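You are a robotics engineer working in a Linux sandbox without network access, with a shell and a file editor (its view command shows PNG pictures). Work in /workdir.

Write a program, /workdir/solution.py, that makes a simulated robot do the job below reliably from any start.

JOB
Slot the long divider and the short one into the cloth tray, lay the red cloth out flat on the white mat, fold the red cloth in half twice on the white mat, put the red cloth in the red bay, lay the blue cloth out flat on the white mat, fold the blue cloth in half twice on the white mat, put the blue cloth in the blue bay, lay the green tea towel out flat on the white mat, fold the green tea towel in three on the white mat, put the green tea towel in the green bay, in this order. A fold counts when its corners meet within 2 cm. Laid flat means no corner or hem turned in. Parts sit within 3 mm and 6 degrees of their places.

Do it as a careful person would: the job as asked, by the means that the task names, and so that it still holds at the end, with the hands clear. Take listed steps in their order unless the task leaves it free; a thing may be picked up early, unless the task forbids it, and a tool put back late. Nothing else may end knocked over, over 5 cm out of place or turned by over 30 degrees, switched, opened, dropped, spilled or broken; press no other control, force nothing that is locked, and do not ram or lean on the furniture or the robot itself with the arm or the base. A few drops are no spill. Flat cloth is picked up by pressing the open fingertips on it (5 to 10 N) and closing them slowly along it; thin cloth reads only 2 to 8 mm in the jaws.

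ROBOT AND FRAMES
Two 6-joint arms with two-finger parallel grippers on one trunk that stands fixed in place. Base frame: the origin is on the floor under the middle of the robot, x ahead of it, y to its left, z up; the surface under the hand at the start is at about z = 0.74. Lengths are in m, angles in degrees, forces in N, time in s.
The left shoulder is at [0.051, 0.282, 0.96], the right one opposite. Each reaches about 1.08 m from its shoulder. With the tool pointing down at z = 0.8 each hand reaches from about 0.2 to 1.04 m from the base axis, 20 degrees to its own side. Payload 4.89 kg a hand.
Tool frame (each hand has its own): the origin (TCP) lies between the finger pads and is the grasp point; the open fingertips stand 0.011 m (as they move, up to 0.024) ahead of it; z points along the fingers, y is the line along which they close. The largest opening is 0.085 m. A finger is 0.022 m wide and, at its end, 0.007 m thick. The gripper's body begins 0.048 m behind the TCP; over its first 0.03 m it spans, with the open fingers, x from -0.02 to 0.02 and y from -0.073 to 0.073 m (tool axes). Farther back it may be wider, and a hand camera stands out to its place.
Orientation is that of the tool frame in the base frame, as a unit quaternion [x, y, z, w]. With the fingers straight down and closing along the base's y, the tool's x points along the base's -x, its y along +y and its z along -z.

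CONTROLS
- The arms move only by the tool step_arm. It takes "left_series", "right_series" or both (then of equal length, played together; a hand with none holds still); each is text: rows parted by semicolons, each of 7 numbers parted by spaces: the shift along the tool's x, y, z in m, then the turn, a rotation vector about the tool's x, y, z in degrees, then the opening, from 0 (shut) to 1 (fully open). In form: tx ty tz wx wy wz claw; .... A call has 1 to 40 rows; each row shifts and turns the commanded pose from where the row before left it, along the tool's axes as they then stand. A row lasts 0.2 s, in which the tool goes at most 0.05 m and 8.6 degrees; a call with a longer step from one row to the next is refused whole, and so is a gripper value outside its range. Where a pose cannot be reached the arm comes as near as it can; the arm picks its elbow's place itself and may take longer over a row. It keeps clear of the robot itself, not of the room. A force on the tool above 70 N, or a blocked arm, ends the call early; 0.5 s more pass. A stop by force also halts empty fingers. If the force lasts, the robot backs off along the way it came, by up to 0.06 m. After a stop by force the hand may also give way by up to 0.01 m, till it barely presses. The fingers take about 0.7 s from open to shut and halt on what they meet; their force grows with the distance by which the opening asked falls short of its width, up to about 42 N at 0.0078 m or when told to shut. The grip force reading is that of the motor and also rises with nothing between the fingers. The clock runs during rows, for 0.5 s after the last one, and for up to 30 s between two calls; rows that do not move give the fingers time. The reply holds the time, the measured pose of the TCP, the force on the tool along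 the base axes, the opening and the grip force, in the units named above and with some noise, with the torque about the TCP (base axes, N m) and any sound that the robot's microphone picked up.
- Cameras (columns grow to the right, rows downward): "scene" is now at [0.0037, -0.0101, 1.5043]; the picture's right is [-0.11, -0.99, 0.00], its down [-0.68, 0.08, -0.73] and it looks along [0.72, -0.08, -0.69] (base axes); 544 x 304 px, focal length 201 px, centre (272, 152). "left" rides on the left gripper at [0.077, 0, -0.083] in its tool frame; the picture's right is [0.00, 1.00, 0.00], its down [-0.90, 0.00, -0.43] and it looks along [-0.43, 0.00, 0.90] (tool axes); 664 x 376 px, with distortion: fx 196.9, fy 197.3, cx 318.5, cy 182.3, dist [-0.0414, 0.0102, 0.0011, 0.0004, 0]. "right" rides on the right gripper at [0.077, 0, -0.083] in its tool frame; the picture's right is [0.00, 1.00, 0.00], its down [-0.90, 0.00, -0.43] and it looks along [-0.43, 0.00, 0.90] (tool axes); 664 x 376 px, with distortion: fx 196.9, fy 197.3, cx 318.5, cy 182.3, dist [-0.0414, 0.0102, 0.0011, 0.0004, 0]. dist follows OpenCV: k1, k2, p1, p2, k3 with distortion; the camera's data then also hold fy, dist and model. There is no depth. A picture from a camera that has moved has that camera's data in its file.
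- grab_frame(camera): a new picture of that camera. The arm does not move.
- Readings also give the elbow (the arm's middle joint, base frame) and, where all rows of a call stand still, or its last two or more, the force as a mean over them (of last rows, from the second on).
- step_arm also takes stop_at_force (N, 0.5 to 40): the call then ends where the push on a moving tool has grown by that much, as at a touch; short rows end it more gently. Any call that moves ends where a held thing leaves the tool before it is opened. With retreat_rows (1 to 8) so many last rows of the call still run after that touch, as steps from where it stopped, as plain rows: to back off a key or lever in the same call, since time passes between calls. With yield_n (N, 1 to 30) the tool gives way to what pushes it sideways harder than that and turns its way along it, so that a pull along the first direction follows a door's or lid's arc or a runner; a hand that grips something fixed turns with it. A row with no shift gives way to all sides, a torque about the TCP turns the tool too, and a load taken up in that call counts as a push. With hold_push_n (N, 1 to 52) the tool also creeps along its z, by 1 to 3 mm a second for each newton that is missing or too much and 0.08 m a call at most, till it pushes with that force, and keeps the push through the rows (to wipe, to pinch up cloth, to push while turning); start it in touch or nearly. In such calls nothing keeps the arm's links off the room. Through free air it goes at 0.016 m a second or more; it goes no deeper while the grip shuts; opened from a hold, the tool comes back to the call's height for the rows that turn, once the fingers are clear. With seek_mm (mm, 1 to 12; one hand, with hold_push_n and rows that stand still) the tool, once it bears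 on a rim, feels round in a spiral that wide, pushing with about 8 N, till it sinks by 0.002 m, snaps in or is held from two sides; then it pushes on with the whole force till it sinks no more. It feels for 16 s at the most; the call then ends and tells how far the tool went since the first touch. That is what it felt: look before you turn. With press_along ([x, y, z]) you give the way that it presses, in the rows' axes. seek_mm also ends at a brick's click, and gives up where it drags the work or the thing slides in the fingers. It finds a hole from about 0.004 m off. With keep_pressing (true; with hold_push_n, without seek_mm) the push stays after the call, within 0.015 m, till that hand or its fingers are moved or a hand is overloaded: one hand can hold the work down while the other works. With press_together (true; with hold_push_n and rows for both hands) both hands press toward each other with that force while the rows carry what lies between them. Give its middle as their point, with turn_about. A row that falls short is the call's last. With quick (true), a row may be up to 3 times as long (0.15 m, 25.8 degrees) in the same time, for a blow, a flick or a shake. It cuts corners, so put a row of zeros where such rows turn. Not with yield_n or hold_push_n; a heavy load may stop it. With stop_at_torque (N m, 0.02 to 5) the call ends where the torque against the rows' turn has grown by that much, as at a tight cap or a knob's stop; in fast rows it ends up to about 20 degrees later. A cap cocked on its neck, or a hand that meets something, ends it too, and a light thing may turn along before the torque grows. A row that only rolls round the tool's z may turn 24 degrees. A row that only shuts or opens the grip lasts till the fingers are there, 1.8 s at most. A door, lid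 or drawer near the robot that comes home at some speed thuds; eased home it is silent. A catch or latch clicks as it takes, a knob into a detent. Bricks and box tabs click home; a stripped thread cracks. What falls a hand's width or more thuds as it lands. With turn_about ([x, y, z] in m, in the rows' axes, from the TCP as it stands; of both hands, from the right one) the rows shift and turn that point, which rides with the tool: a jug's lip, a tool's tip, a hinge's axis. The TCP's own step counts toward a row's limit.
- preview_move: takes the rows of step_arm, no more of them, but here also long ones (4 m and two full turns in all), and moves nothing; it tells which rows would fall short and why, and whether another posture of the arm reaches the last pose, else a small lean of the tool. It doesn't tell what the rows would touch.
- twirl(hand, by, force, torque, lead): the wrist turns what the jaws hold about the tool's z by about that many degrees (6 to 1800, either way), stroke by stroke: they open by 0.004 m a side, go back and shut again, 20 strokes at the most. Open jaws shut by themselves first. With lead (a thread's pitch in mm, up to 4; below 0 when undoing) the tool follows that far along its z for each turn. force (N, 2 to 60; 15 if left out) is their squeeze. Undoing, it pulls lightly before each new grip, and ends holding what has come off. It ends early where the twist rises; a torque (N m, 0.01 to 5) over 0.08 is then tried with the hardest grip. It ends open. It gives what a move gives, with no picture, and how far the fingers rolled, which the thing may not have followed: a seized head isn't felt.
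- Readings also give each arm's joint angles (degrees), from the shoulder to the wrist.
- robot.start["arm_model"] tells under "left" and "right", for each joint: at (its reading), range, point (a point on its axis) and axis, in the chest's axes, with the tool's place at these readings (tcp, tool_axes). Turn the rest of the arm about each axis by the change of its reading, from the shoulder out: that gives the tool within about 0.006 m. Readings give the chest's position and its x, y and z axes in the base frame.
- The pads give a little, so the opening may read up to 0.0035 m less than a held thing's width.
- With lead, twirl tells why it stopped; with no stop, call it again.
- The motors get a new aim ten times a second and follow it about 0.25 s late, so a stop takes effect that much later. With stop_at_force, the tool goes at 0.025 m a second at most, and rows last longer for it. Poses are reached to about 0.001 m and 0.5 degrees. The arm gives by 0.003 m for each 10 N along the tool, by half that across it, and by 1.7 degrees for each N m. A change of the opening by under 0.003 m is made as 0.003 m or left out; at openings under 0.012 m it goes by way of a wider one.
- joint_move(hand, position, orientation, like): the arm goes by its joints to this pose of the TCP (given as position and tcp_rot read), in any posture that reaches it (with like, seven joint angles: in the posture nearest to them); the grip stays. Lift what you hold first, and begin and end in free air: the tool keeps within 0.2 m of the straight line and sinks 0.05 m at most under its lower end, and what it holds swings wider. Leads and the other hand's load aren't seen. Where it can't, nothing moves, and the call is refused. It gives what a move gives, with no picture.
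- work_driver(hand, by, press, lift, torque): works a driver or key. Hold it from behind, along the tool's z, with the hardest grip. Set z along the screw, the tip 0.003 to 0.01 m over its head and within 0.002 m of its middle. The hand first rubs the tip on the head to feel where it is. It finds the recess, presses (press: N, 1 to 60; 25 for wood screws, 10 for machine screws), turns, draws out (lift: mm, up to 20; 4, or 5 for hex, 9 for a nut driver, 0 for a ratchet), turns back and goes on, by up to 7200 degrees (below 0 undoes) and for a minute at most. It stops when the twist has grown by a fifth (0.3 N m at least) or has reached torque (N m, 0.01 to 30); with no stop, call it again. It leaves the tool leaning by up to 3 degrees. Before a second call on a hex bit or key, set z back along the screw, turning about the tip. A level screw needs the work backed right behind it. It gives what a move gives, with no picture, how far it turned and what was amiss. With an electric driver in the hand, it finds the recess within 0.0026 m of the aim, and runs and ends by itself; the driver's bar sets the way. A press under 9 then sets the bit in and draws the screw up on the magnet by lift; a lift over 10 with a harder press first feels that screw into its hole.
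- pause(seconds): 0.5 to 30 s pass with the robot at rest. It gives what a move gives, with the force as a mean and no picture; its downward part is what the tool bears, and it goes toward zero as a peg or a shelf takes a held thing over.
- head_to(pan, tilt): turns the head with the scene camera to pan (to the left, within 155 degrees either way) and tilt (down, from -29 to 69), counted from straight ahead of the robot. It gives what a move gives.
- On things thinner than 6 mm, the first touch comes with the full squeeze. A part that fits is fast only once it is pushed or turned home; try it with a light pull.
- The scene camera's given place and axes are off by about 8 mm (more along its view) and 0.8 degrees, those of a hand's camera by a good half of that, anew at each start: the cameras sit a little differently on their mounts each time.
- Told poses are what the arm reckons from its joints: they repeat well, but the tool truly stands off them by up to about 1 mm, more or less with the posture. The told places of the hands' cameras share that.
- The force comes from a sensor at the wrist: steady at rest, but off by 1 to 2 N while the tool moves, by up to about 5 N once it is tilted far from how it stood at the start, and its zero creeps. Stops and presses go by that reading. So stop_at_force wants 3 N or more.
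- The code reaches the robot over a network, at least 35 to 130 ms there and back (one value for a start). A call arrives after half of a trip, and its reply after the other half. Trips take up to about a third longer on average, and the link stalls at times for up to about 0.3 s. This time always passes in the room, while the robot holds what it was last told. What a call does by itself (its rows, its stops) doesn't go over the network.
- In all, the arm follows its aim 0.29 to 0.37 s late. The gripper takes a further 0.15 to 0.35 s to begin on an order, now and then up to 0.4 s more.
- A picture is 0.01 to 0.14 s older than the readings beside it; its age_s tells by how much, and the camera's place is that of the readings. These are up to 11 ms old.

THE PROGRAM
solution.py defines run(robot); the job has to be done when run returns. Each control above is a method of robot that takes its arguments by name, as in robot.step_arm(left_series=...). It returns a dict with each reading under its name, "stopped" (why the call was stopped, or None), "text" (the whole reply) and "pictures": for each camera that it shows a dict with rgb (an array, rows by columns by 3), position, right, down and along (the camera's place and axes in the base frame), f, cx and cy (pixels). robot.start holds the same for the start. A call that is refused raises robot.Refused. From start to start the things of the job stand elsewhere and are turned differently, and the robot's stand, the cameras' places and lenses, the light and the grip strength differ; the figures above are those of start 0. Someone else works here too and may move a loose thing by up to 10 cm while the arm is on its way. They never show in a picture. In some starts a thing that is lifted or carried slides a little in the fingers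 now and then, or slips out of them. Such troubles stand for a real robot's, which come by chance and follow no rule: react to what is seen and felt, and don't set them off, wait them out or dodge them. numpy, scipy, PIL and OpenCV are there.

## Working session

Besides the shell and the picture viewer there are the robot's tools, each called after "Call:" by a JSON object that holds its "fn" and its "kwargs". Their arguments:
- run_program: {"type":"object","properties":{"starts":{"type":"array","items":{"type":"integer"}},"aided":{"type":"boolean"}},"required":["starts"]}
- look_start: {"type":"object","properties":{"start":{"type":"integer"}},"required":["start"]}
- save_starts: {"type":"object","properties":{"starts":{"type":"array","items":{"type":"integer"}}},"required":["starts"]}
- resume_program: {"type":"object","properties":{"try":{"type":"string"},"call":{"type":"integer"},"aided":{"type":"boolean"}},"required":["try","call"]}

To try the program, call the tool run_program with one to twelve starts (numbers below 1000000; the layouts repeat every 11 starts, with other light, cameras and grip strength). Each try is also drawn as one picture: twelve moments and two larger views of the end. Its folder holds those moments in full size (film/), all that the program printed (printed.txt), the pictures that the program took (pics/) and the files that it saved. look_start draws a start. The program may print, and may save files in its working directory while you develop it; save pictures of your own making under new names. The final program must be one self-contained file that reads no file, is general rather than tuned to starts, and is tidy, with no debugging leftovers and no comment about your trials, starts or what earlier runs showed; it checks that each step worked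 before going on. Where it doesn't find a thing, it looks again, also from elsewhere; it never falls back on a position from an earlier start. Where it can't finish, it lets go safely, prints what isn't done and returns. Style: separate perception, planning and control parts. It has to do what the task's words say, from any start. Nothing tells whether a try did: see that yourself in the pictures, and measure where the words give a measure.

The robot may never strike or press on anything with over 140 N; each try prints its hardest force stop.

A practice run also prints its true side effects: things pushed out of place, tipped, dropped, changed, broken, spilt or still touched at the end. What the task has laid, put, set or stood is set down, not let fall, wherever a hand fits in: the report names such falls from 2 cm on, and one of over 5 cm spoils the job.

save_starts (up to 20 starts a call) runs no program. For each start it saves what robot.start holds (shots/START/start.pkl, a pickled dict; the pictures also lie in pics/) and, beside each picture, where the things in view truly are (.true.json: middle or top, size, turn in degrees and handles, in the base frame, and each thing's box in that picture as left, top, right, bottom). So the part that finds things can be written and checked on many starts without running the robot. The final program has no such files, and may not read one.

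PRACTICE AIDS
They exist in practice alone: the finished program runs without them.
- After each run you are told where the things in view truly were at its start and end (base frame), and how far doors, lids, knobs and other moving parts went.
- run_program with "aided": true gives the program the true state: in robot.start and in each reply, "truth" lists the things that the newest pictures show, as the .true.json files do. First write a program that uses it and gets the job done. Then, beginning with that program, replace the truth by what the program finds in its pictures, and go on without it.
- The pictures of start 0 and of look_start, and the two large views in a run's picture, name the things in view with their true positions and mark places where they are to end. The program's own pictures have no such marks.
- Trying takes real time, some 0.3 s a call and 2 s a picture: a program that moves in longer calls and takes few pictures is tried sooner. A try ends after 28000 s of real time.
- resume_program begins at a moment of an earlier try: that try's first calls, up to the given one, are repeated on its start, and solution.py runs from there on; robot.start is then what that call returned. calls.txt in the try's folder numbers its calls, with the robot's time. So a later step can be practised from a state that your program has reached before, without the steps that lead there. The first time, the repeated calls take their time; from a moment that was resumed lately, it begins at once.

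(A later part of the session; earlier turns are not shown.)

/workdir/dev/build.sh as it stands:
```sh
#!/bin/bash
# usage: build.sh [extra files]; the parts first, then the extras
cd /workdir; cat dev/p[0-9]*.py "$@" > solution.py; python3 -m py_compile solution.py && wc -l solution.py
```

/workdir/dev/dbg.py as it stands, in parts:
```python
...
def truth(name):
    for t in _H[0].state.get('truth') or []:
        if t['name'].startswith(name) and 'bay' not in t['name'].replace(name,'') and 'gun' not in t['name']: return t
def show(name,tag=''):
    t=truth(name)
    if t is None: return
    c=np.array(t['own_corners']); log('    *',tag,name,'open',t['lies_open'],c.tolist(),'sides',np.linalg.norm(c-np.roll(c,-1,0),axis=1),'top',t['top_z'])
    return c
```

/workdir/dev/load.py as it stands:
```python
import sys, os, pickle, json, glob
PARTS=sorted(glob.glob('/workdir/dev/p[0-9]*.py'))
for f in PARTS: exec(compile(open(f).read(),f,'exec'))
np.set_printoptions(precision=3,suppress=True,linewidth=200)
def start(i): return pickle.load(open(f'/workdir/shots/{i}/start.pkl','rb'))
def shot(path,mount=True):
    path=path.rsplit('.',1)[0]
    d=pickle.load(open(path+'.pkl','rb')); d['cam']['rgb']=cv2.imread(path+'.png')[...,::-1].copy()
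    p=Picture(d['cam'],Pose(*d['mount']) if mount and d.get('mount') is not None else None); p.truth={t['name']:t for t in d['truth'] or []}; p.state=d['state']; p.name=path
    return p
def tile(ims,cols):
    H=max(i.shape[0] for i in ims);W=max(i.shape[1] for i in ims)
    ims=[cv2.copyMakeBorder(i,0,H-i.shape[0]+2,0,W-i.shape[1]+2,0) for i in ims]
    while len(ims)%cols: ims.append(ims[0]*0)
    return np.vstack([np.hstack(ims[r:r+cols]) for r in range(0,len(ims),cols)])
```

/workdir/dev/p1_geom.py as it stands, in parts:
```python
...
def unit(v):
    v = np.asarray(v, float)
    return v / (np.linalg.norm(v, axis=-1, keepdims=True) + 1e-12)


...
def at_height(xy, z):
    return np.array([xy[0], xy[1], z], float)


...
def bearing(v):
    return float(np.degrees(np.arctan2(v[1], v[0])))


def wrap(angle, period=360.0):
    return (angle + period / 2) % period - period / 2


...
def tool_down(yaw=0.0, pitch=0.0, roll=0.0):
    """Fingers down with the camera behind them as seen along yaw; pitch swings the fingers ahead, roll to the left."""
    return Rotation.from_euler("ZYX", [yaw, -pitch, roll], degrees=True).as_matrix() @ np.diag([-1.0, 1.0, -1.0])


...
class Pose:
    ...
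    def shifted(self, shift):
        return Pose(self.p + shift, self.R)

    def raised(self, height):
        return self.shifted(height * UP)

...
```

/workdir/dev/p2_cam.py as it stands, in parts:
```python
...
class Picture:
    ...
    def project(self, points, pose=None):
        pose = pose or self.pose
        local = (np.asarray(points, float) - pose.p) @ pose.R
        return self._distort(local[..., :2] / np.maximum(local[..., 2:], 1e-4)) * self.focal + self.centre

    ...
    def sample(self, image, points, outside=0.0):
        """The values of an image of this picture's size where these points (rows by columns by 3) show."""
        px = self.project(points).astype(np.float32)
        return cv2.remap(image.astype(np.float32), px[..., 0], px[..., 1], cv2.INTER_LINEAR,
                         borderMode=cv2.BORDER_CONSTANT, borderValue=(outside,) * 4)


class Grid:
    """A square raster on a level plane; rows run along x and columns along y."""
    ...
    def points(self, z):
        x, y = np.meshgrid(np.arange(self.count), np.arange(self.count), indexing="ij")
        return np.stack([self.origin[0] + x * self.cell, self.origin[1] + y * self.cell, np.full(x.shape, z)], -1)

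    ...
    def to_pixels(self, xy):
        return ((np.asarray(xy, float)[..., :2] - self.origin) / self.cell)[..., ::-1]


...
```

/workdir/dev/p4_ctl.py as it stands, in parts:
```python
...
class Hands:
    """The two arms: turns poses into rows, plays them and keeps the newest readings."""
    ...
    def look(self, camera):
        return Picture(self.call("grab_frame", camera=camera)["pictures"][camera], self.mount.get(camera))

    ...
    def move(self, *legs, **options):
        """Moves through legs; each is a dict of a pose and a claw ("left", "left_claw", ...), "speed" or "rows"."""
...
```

View /workdir/v/a.png

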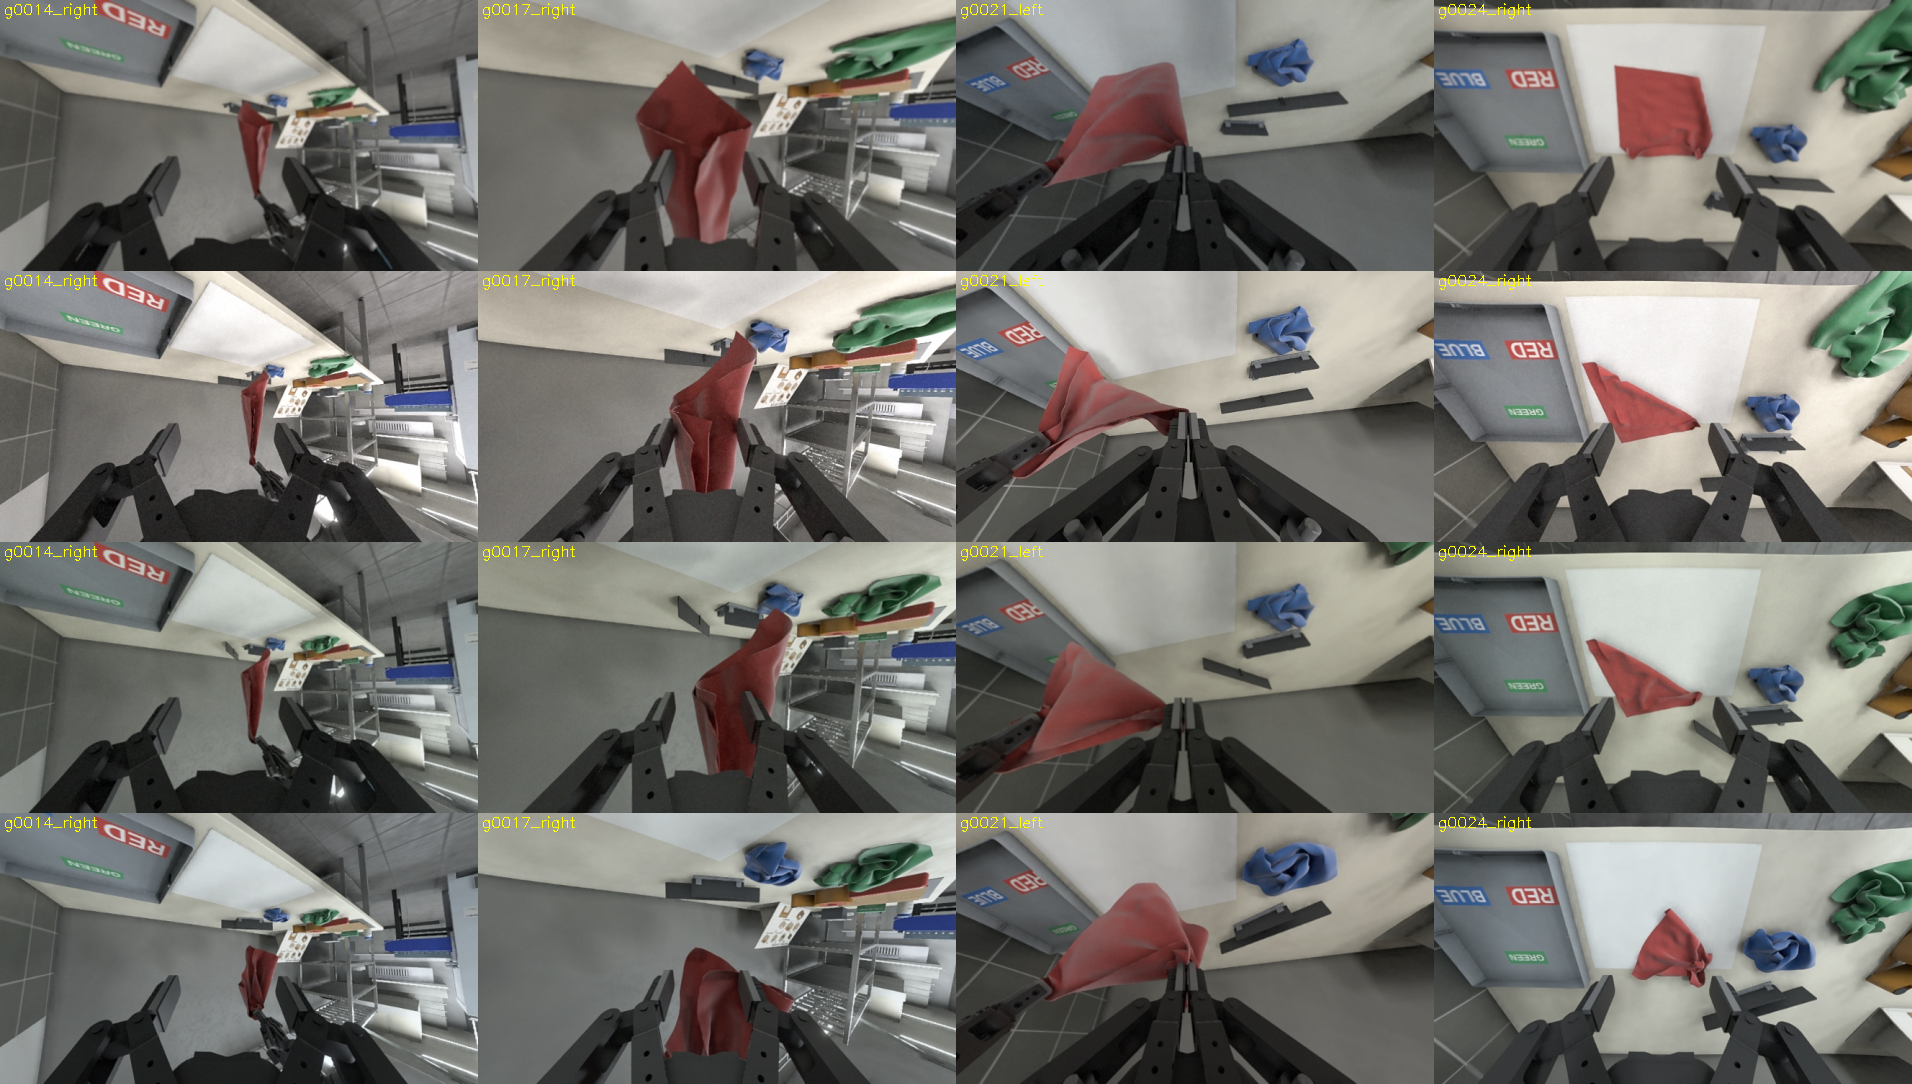

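```bash
cd /workdir; python3 -c "
exec(open('dev/load.py').read())
ims=[]
for s in (4,8,0,3):
    p=shot(f'runs/004_start{s}/g0024_right'); c=p.truth['red cloth']
    g=Grid(c['centre'],0.16,0.0007); im=p.sample(p.rgb,g.points(0.743)); im=(255*(im/255)**0.7).astype(np.uint8)[...,::-1].copy()
    for k,q in enumerate(c['own_corners']): cv2.putText(im,str(k),tuple(int(v) for v in g.to_pixels(q)),0,0.5,(0,255,0),1)
    ims.append(im)
cv2.imwrite('v/a.png',tile(ims,4))
"
```

```text
(no output)
```

View /workdir/v/a.png

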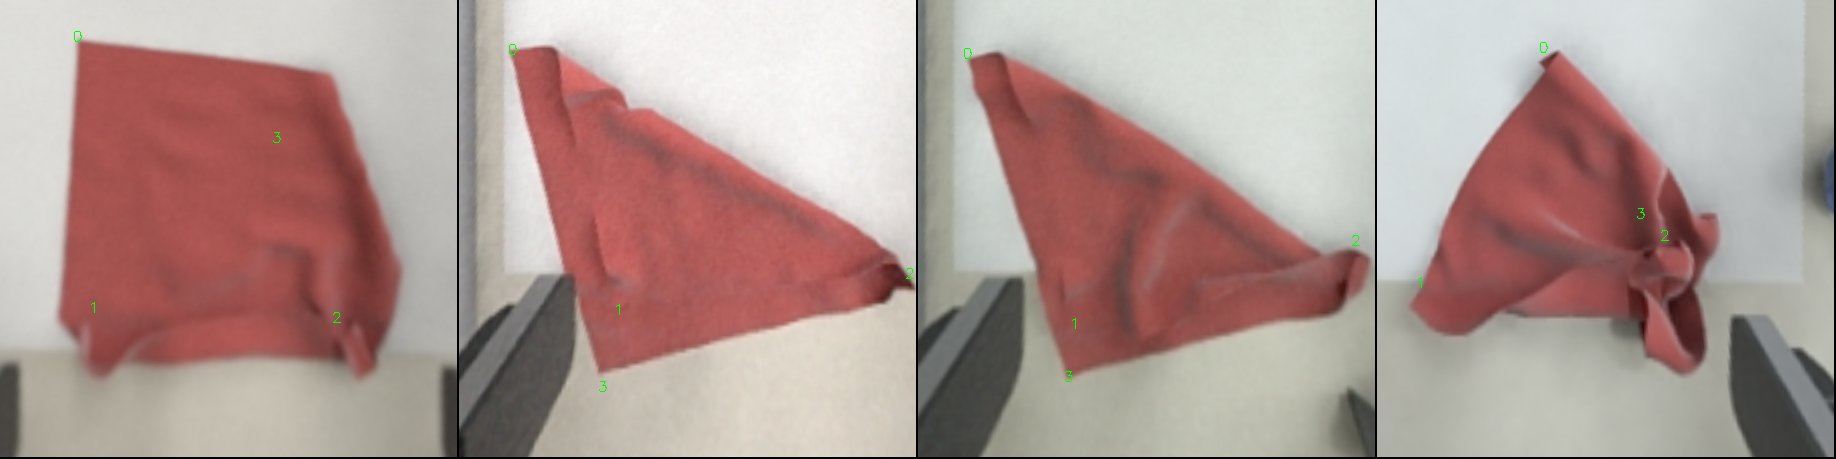

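```bash
cd /workdir; cat > dev/x3.py <<'EOF'

def run(robot):
    H=Hands(robot); _H[0]=H
    N='red cloth'
    H.move(dict(right=Pose(np.array([0.62,-0.3,0.9]),tool_down(0,0))))
    H.move(dict(left=Pose(np.array([0.66,0.02,0.81]),tool_down(-90,-10))))
    H.look('left'); c=show(N,'start')
    for name,yawoff,op,inset,unp in [('diag_close',90,0.4,0.024,False),('diag_close',90,0.4,0.024,True),('cross_close',0,0.35,0.022,True),('hem',45,0.4,0.02,True)]:
        c=show(N,name); d=unit((np.array(truth(N)['centre'])-c[0])[:2])
        yaw=wrap(bearing(d)+yawoff-60,180)+60
        G=Pose(at_height(c[0][:2]+inset*d,0.742),tool_down(yaw))
        H.move(dict(right=G.raised(0.07),right_claw=op),dict(right=G.raised(0.03)))
        H.move(dict(right=G.raised(0.0235),rows=2),dict(rows=2))
        H.move(dict(right_claw=0,rows=5),dict(rows=2)); show(N,'pinched'); H.look('left')
        H.move(dict(right=G.raised(0.06),speed=0.08)); show(N,'lifted'); H.look('left')
        if unp:
            H.move(dict(right=G.raised(0.03).shifted(-0.003*at_height(d,0)),speed=0.08),dict(right=G.raised(0.0245).shifted(-0.003*at_height(d,0)),rows=2),dict(rows=1))
            H.move(dict(right_claw=op+0.1,rows=5),dict(rows=2))
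        else:
            H.move(dict(right=G.raised(0.031),speed=0.08),dict(right_claw=op,rows=3),dict(rows=2))
        H.move(dict(right=G.raised(0.09),speed=0.1)); H.look('left'); show(N,'released')
EOF
dev/build.sh dev/dbg.py dev/x3.py
```

```text
365 solution.py
```

Call:
{"fn": "resume_program", "kwargs": {"try": "004_start4", "call": 24, "aided": true}}

```text
start 4: the program ran to its end; ended at 142 s after 42 calls; force stops 0; side effects: none; picture: runs/005_start4/film.png
truly, at the start (base frame, m): long divider middle [0.964, 0.29, 0.765], turned -94.0 degrees; short divider middle [1.058, 0.19, 0.771], turned -108.0 degrees; red cloth middle [0.724, 0.211, 0.756], its own corners [[0.654, 0.31, 0.741], [0.669, 0.197, 0.744], [0.707, 0.13, 0.743], [0.776, 0.168, 0.741]], 29% lying open; white mat top [0.74, -0.03, 0.742], turned -90.0 degrees; red bay top [0.692, -0.32, 0.744], turned -90.0 degrees; blue cloth middle [0.834, 0.261, 0.757], its own corners [[0.847, 0.238, 0.741], [0.8, 0.185, 0.749], [0.885, 0.293, 0.766], [0.883, 0.297, 0.741]], 18% lying open; blue bay top [0.692, -0.48, 0.744], turned -90.0 degrees; green tea towel middle [0.668, 0.404, 0.755], its own corners [[0.723, 0.518, 0.741], [0.706, 0.408, 0.741], [0.713, 0.331, 0.745], [0.593, 0.381, 0.741]], 30% lying open; green bay top [0.851, -0.4, 0.744], turned -90.0 degrees; red tape gun middle [0.764, 0.604, 0.769], turned 10.0 degrees; cloth tray middle [0.77, -0.4, 0.757], turned -90.0 degrees
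truly, at the end (base frame, m): long divider middle [0.964, 0.29, 0.765], turned -94.0 degrees; red cloth middle [0.766, -0.053, 0.746], its own corners [[0.643, -0.159, 0.753], [0.817, -0.15, 0.763], [0.831, 0.017, 0.765], [0.714, -0.023, 0.743]], 74% lying open; white mat top [0.74, -0.03, 0.742], turned -90.0 degrees; red bay top [0.692, -0.32, 0.744], turned -90.0 degrees; blue cloth middle [0.834, 0.261, 0.757], its own corners [[0.847, 0.238, 0.741], [0.799, 0.185, 0.75], [0.885, 0.293, 0.765], [0.883, 0.298, 0.741]], 18% lying open; blue bay top [0.692, -0.48, 0.744], turned -90.0 degrees; green bay top [0.851, -0.4, 0.744], turned -90.0 degrees; cloth tray middle [0.77, -0.4, 0.757], turned -90.0 degrees
```

```bash
cd /workdir; R=$(ls -d runs/* | tail -1); echo $R; grep -v grab $R/log.txt | sed 's/\], \[.*//' | cut -c1-200; python3 -c "
exec(open('dev/load.py').read())
ims=[]
for f in sorted(glob.glob('$R/g*_left.png'))[1:]:
    p=shot(f); u,v=p.project([0.675,-0.125,0.76]).astype(int); im=cv2.resize(p.rgb[max(v-60,0):v+60,u-80:u+80,::-1],None,fx=2.5,fy=2.5,interpolation=cv2.INTER_CUBIC)[::-1,::-1]; ims.append((255*(im/255)**0.7).astype(np.uint8))
cv2.imwrite('v/a.png',tile(ims,3))
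"
```

```text
runs/005_start4
[1] step_arm  2s t=56.9 r:[ 0.62  -0.3    0.899] o=0.0851 F=[0.2, -0.6, 0.1] 
[2] step_arm  2s t=59.8 l:[0.659 0.02  0.809] o=0.0343 F=[0.3, 0.1, -0.1] 
    * start red cloth open 0.75 [[0.666, -0.135, 0.743
    * diag_close red cloth open 0.75 [[0.666, -0.135, 0.743
[4] step_arm  3s t=64.0 r:[ 0.685 -0.12   0.771] o=0.0339 F=[-0.2, -0.4, 0.2] 
[5] step_arm  4s t=65.5 r:[ 0.684 -0.12   0.766] o=0.0339 F=[0.8, -0.3, 2.3] 
[6] step_arm  7s t=68.8 r:[ 0.685 -0.12   0.767] o=0.0 F=[-0.1, -1.2, 4.6] 
    * pinched red cloth open 0.73 [[0.682, -0.122, 0.742
[8] step_arm  2s t=70.2 r:[ 0.684 -0.12   0.8  ] o=0.0 F=[0.8, 0.0, -0.6] 
    * lifted red cloth open 0.75 [[0.663, -0.139, 0.743
[10] step_arm  3s t=73.2 r:[ 0.685 -0.12   0.773] o=0.0339 F=[0.0, 0.0, 0.1] 
[11] step_arm  1s t=74.5 r:[ 0.683 -0.119  0.832] o=0.0339 F=[0.0, -0.9, -0.2] 
    * released red cloth open 0.75 [[0.663, -0.139, 0.743
    * diag_close red cloth open 0.75 [[0.663, -0.139, 0.743
[13] step_arm  1s t=75.7 r:[ 0.682 -0.124  0.773] o=0.0339 F=[0.5, -0.5, 0.5] 
[14] step_arm  2s t=77.2 r:[ 0.682 -0.124  0.766] o=0.0339 F=[-0.7, -0.5, 5.3] 
[15] step_arm  6s t=80.5 r:[ 0.682 -0.124  0.768] o=0.0007 F=[-0.2, -0.7, 5.9] 
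    * pinched red cloth open 0.72 [[0.677, -0.127, 0.742
[17] step_arm  3s t=81.9 r:[ 0.681 -0.124  0.799] o=0.0 F=[0.5, -0.2, -0.1] 
    * lifted red cloth open 0.72 [[0.678, -0.134, 0.768
[19] step_arm  4s t=83.7 r:[ 0.68  -0.125  0.768] o=0.0 F=[0.2, -0.9, 3.6] 
[20] step_arm  7s t=87.4 r:[ 0.679 -0.125  0.767] o=0.0427 F=[0.0, -0.3, 1.1] 
[21] step_arm  3s t=88.9 r:[ 0.682 -0.124  0.832] o=0.0427 F=[0.7, -0.4, -0.5] 
    * released red cloth open 0.74 [[0.659, -0.15, 0.749
    * cross_close red cloth open 0.74 [[0.659, -0.15, 0.749
[23] step_arm  5s t=93.1 r:[ 0.675 -0.135  0.772] o=0.0287 F=[0.5, -0.4, 0.4] 
[24] step_arm  4s t=94.6 r:[ 0.675 -0.135  0.767] o=0.0287 F=[-0.2, -0.4, 3.7] 
[25] step_arm  21s t=103.4 r:[ 0.675 -0.135  0.768] o=0.0024 F=[0.2, -0.5, 5.1] 
    * pinched red cloth open 0.71 [[0.656, -0.152, 0.747
[27] step_arm  5s t=104.8 r:[ 0.676 -0.136  0.8  ] o=0.0024 F=[0.2, -0.5, -0.7] 
    * lifted red cloth open 0.69 [[0.654, -0.151, 0.778
[29] step_arm  5s t=106.5 r:[ 0.673 -0.138  0.768] o=0.0024 F=[-0.4, -0.4, 4.8] 
[30] step_arm  18s t=115.0 r:[ 0.673 -0.138  0.768] o=0.0385 F=[0.0, -0.5, 0.9] 
[31] step_arm  2s t=116.5 r:[ 0.676 -0.135  0.83 ] o=0.0385 F=[0.2, -0.4, -0.2] 
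    * released red cloth open 0.74 [[0.646, -0.15, 0.743
    * hem red cloth open 0.74 [[0.646, -0.15, 0.743
[33] step_arm  2s t=118.7 r:[ 0.662 -0.138  0.771] o=0.0357 F=[0.2, -0.4, -0.2] 
[34] step_arm  3s t=120.2 r:[ 0.662 -0.138  0.766] o=0.0357 F=[0.2, 0.2, 2.4] 
[35] step_arm  24s t=133.3 r:[ 0.662 -0.138  0.767] o=0.0046 F=[0.5, -1.0, 5.2] 
    * pinched red cloth open 0.7 [[0.658, -0.153, 0.744
[37] step_arm  4s t=135.3 r:[ 0.661 -0.138  0.8  ] o=0.0021 F=[-0.5, -0.5, -1.0] 
    * lifted red cloth open 0.7 [[0.659, -0.153, 0.776
[39] step_arm  4s t=137.1 r:[ 0.66  -0.139  0.768] o=0.0021 F=[-0.5, -0.2, 4.4] 
[40] step_arm  6s t=140.4 r:[ 0.659 -0.139  0.767] o=0.042 F=[-0.1, -0.9, 0.0] 
[41] step_arm  2s t=141.9 r:[ 0.662 -0.138  0.832] o=0.042 F=[-0.8, -0.4, -0.9] 
    * released red cloth open 0.74 [[0.643, -0.159, 0.753
```

View /workdir/v/a.png

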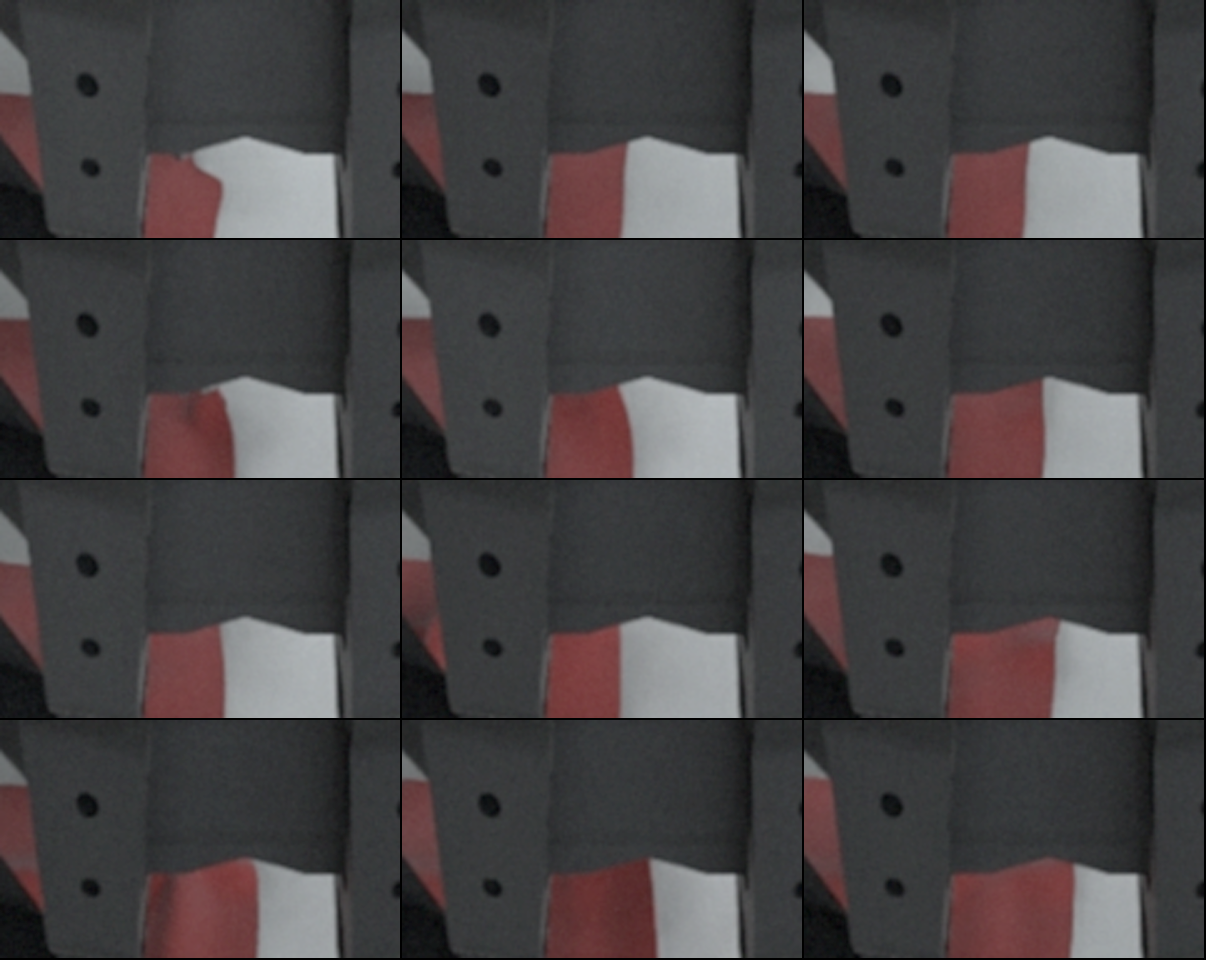

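```bash
cd /workdir; cat > dev/x3.py <<'EOF'

def aim(cam,target):
    d=unit(np.array(target)-cam); R=tool_down(bearing(d),np.degrees(np.arccos(-d[2])))
    return Pose(np.array(cam)-R@np.array([0.077,0,-0.083]),R)
def run(robot):
    H=Hands(robot); _H[0]=H
    N='red cloth'
    H.move(dict(right=Pose(np.array([0.62,-0.3,0.9]),tool_down(0,0))))
    H.move(dict(left=aim([0.52,-0.02,0.84],[0.675,-0.125,0.76])))
    H.look('left'); c=show(N,'start')
    for name,yawoff,op,inset,unp in [('cross',0,0.4,0.025,0),('cross',0,0.4,0.025,1),('hem',45,0.45,0.03,0),('diag',90,0.45,0.032,1)]:
        c=show(N,name); d=unit((np.array(truth(N)['centre'])-c[0])[:2])
        yaw=wrap(bearing(d)+yawoff-135,180)+135
        G=Pose(at_height(c[0][:2]+inset*d,0.742),tool_down(yaw))
        H.move(dict(right=G.raised(0.07),right_claw=op),dict(right=G.raised(0.03)),dict(right=G.raised(0.0230),rows=2),dict(rows=1))
        H.move(dict(right=G.raised(0.024),right_claw=0,rows=5),dict(rows=3)); show(N,'pinched'); H.look('left')
        H.move(dict(right=G.raised(0.06),speed=0.08)); show(N,'lifted'); H.look('left')
        if unp:
            H.move(dict(right=G.raised(0.03),speed=0.08),dict(right=G.raised(0.0245),rows=2),dict(rows=1),dict(right=G.raised(0.0225),right_claw=op+0.1,rows=5),dict(rows=3),dict(right=G.raised(0.09),speed=0.1))
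        else:
            H.move(dict(right=G.raised(0.031),speed=0.08),dict(right_claw=op,rows=1),dict(rows=2),dict(right=G.raised(0.09),speed=0.1))
        H.look('left'); show(N,'released')
EOF
dev/build.sh dev/dbg.py dev/x3.py
```

```text
366 solution.py
```

Call:
{"fn": "resume_program", "kwargs": {"try": "004_start4", "call": 24, "aided": true}}

```text
start 4: the program ran to its end; ended at 100 s after 31 calls; force stops 0; side effects: none; picture: runs/006_start4/film.png
truly, at the start (base frame, m): long divider middle [0.964, 0.29, 0.765], turned -94.0 degrees; short divider middle [1.058, 0.19, 0.771], turned -108.0 degrees; red cloth middle [0.724, 0.211, 0.756], its own corners [[0.654, 0.31, 0.741], [0.669, 0.197, 0.744], [0.707, 0.13, 0.743], [0.776, 0.168, 0.741]], 29% lying open; white mat top [0.74, -0.03, 0.742], turned -90.0 degrees; red bay top [0.692, -0.32, 0.744], turned -90.0 degrees; blue cloth middle [0.834, 0.261, 0.757], its own corners [[0.847, 0.238, 0.741], [0.8, 0.185, 0.749], [0.885, 0.293, 0.766], [0.883, 0.297, 0.741]], 18% lying open; blue bay top [0.692, -0.48, 0.744], turned -90.0 degrees; green tea towel middle [0.668, 0.404, 0.755], its own corners [[0.723, 0.518, 0.741], [0.706, 0.408, 0.741], [0.713, 0.331, 0.745], [0.593, 0.381, 0.741]], 30% lying open; green bay top [0.851, -0.4, 0.744], turned -90.0 degrees; red tape gun middle [0.764, 0.604, 0.769], turned 10.0 degrees; cloth tray middle [0.77, -0.4, 0.757], turned -90.0 degrees
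truly, at the end (base frame, m): long divider middle [0.964, 0.29, 0.765], turned -94.0 degrees; short divider middle [1.058, 0.19, 0.771], turned -108.0 degrees; red cloth middle [0.784, -0.037, 0.746], its own corners [[0.654, -0.144, 0.753], [0.834, -0.133, 0.763], [0.849, 0.034, 0.765], [0.733, -0.012, 0.743]], 72% lying open; white mat top [0.74, -0.03, 0.742], turned -90.0 degrees; red bay top [0.692, -0.32, 0.744], turned -90.0 degrees; blue bay top [0.692, -0.48, 0.744], turned -90.0 degrees; green bay top [0.851, -0.4, 0.744], turned -90.0 degrees; cloth tray middle [0.77, -0.4, 0.757], turned -90.0 degrees
```

```bash
cd /workdir; R=$(ls -d runs/* | tail -1); echo $R; grep -v grab $R/log.txt | sed 's/\], \[.*//' | cut -c1-200; python3 -c "
exec(open('dev/load.py').read())
ims=[]
for f in sorted(glob.glob('$R/g*_left.png'))[1:]:
    p=shot(f); u,v=p.project([0.675,-0.125,0.76]).astype(int); im=cv2.resize(p.rgb[max(v-45,0):v+45,u-70:u+70,::-1],None,fx=3,fy=3,interpolation=cv2.INTER_CUBIC)[::-1,::-1]; ims.append((255*(im/255)**0.7).astype(np.uint8))
cv2.imwrite('v/a.png',tile(ims,3))
"
```

```text
runs/006_start4
[1] step_arm  3s t=57.0 r:[ 0.62  -0.3    0.899] o=0.0851 F=[0.5, -0.2, 0.5] 
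[2] step_arm  2s t=59.5 l:[ 0.607 -0.079  0.879] o=0.0343 F=[-0.8, -1.1, -2.8] 
    * start red cloth open 0.75 [[0.666, -0.135, 0.743
    * cross red cloth open 0.75 [[0.666, -0.135, 0.743
[4] step_arm  6s t=64.5 r:[ 0.686 -0.119  0.767] o=0.0339 F=[-0.9, -0.8, 5.4] 
[5] step_arm  6s t=66.8 r:[ 0.685 -0.119  0.767] o=0.0024 F=[0.3, -0.2, 8.9] 
    * pinched red cloth open 0.69 [[0.667, -0.136, 0.758
[7] step_arm  4s t=68.2 r:[ 0.685 -0.12   0.798] o=0.0024 F=[0.2, -0.4, 0.4] 
    * lifted red cloth open 0.67 [[0.667, -0.136, 0.789
[9] step_arm  5s t=71.2 r:[ 0.685 -0.118  0.832] o=0.0343 F=[0.6, -0.9, -0.3] 
    * released red cloth open 0.72 [[0.66, -0.139, 0.755
    * cross red cloth open 0.72 [[0.66, -0.139, 0.755
[11] step_arm  2s t=72.9 r:[ 0.68  -0.122  0.766] o=0.0343 F=[0.3, -0.6, 3.3] 
[12] step_arm  15s t=81.5 r:[ 0.679 -0.123  0.767] o=0.0024 F=[1.5, -1.6, 6.1] 
    * pinched red cloth open 0.66 [[0.66, -0.14, 0.758
[14] step_arm  3s t=82.9 r:[ 0.679 -0.123  0.799] o=0.0024 F=[-0.1, -0.2, -0.3] 
    * lifted red cloth open 0.65 [[0.66, -0.14, 0.789
[16] step_arm  15s t=88.5 r:[ 0.68  -0.124  0.833] o=0.0427 F=[0.9, -1.0, -0.5] 
    * released red cloth open 0.72 [[0.654, -0.144, 0.753
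    * hem red cloth open 0.72 [[0.654, -0.144, 0.753
[18] step_arm  1s t=89.8 r:[ 0.679 -0.125  0.829] o=0.0427 F=[-0.1, -0.4, -0.1] right hand out of reach, approached as far as the arm can: row 3 (row 3: joint 6 at its end (1 is at the shoulder); shor
[19] step_arm  1s t=91.4 r:[ 0.679 -0.125  0.829] o=0.036 F=[0.0, -0.3, -0.3] right hand out of reach, approached as far as the arm can: row 1 (row 1: joint 6 at its end (1 is at the shoulder); short 
    * pinched red cloth open 0.72 [[0.654, -0.144, 0.753
[21] step_arm  1s t=93.0 r:[ 0.68  -0.127  0.828] o=0.0 F=[0.3, -0.4, 0.1] right hand out of reach, approached as far as the arm can: row 1 (row 1: joint 6 at its end (1 is at the shoulder); short by 
    * lifted red cloth open 0.72 [[0.654, -0.144, 0.753
[23] step_arm  1s t=94.0 r:[ 0.68  -0.128  0.829] o=0.0 F=[0.0, -0.6, 0.0] right hand out of reach, approached as far as the arm can: row 1 (row 1: joint 6 at its end (1 is at the shoulder); short by 
    * released red cloth open 0.72 [[0.654, -0.144, 0.753
    * diag red cloth open 0.72 [[0.654, -0.144, 0.753
[25] step_arm  1s t=95.6 r:[ 0.68  -0.129  0.829] o=0.0381 F=[-0.1, -0.6, -0.3] right hand out of reach, approached as far as the arm can: row 1 (row 1: joint 6 at its end (1 is at the shoulder); shor
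[26] step_arm  1s t=97.2 r:[ 0.68  -0.129  0.828] o=0.0339 F=[-0.1, -0.2, -0.2] right hand out of reach, approached as far as the arm can: row 1 (row 1: joint 6 at its end (1 is at the shoulder); shor
    * pinched red cloth open 0.72 [[0.654, -0.144, 0.753
[28] step_arm  1s t=98.8 r:[ 0.68  -0.131  0.828] o=0.0 F=[-0.1, -0.2, -0.3] right hand out of reach, approached as far as the arm can: row 1 (row 1: joint 6 at its end (1 is at the shoulder); short b
    * lifted red cloth open 0.72 [[0.654, -0.144, 0.753
[30] step_arm  1s t=99.8 r:[ 0.681 -0.131  0.828] o=0.0 F=[0.5, -0.5, -0.4] right hand out of reach, approached as far as the arm can: row 1 (row 1: joint 6 at its end (1 is at the shoulder); short by
    * released red cloth open 0.72 [[0.654, -0.144, 0.753
```

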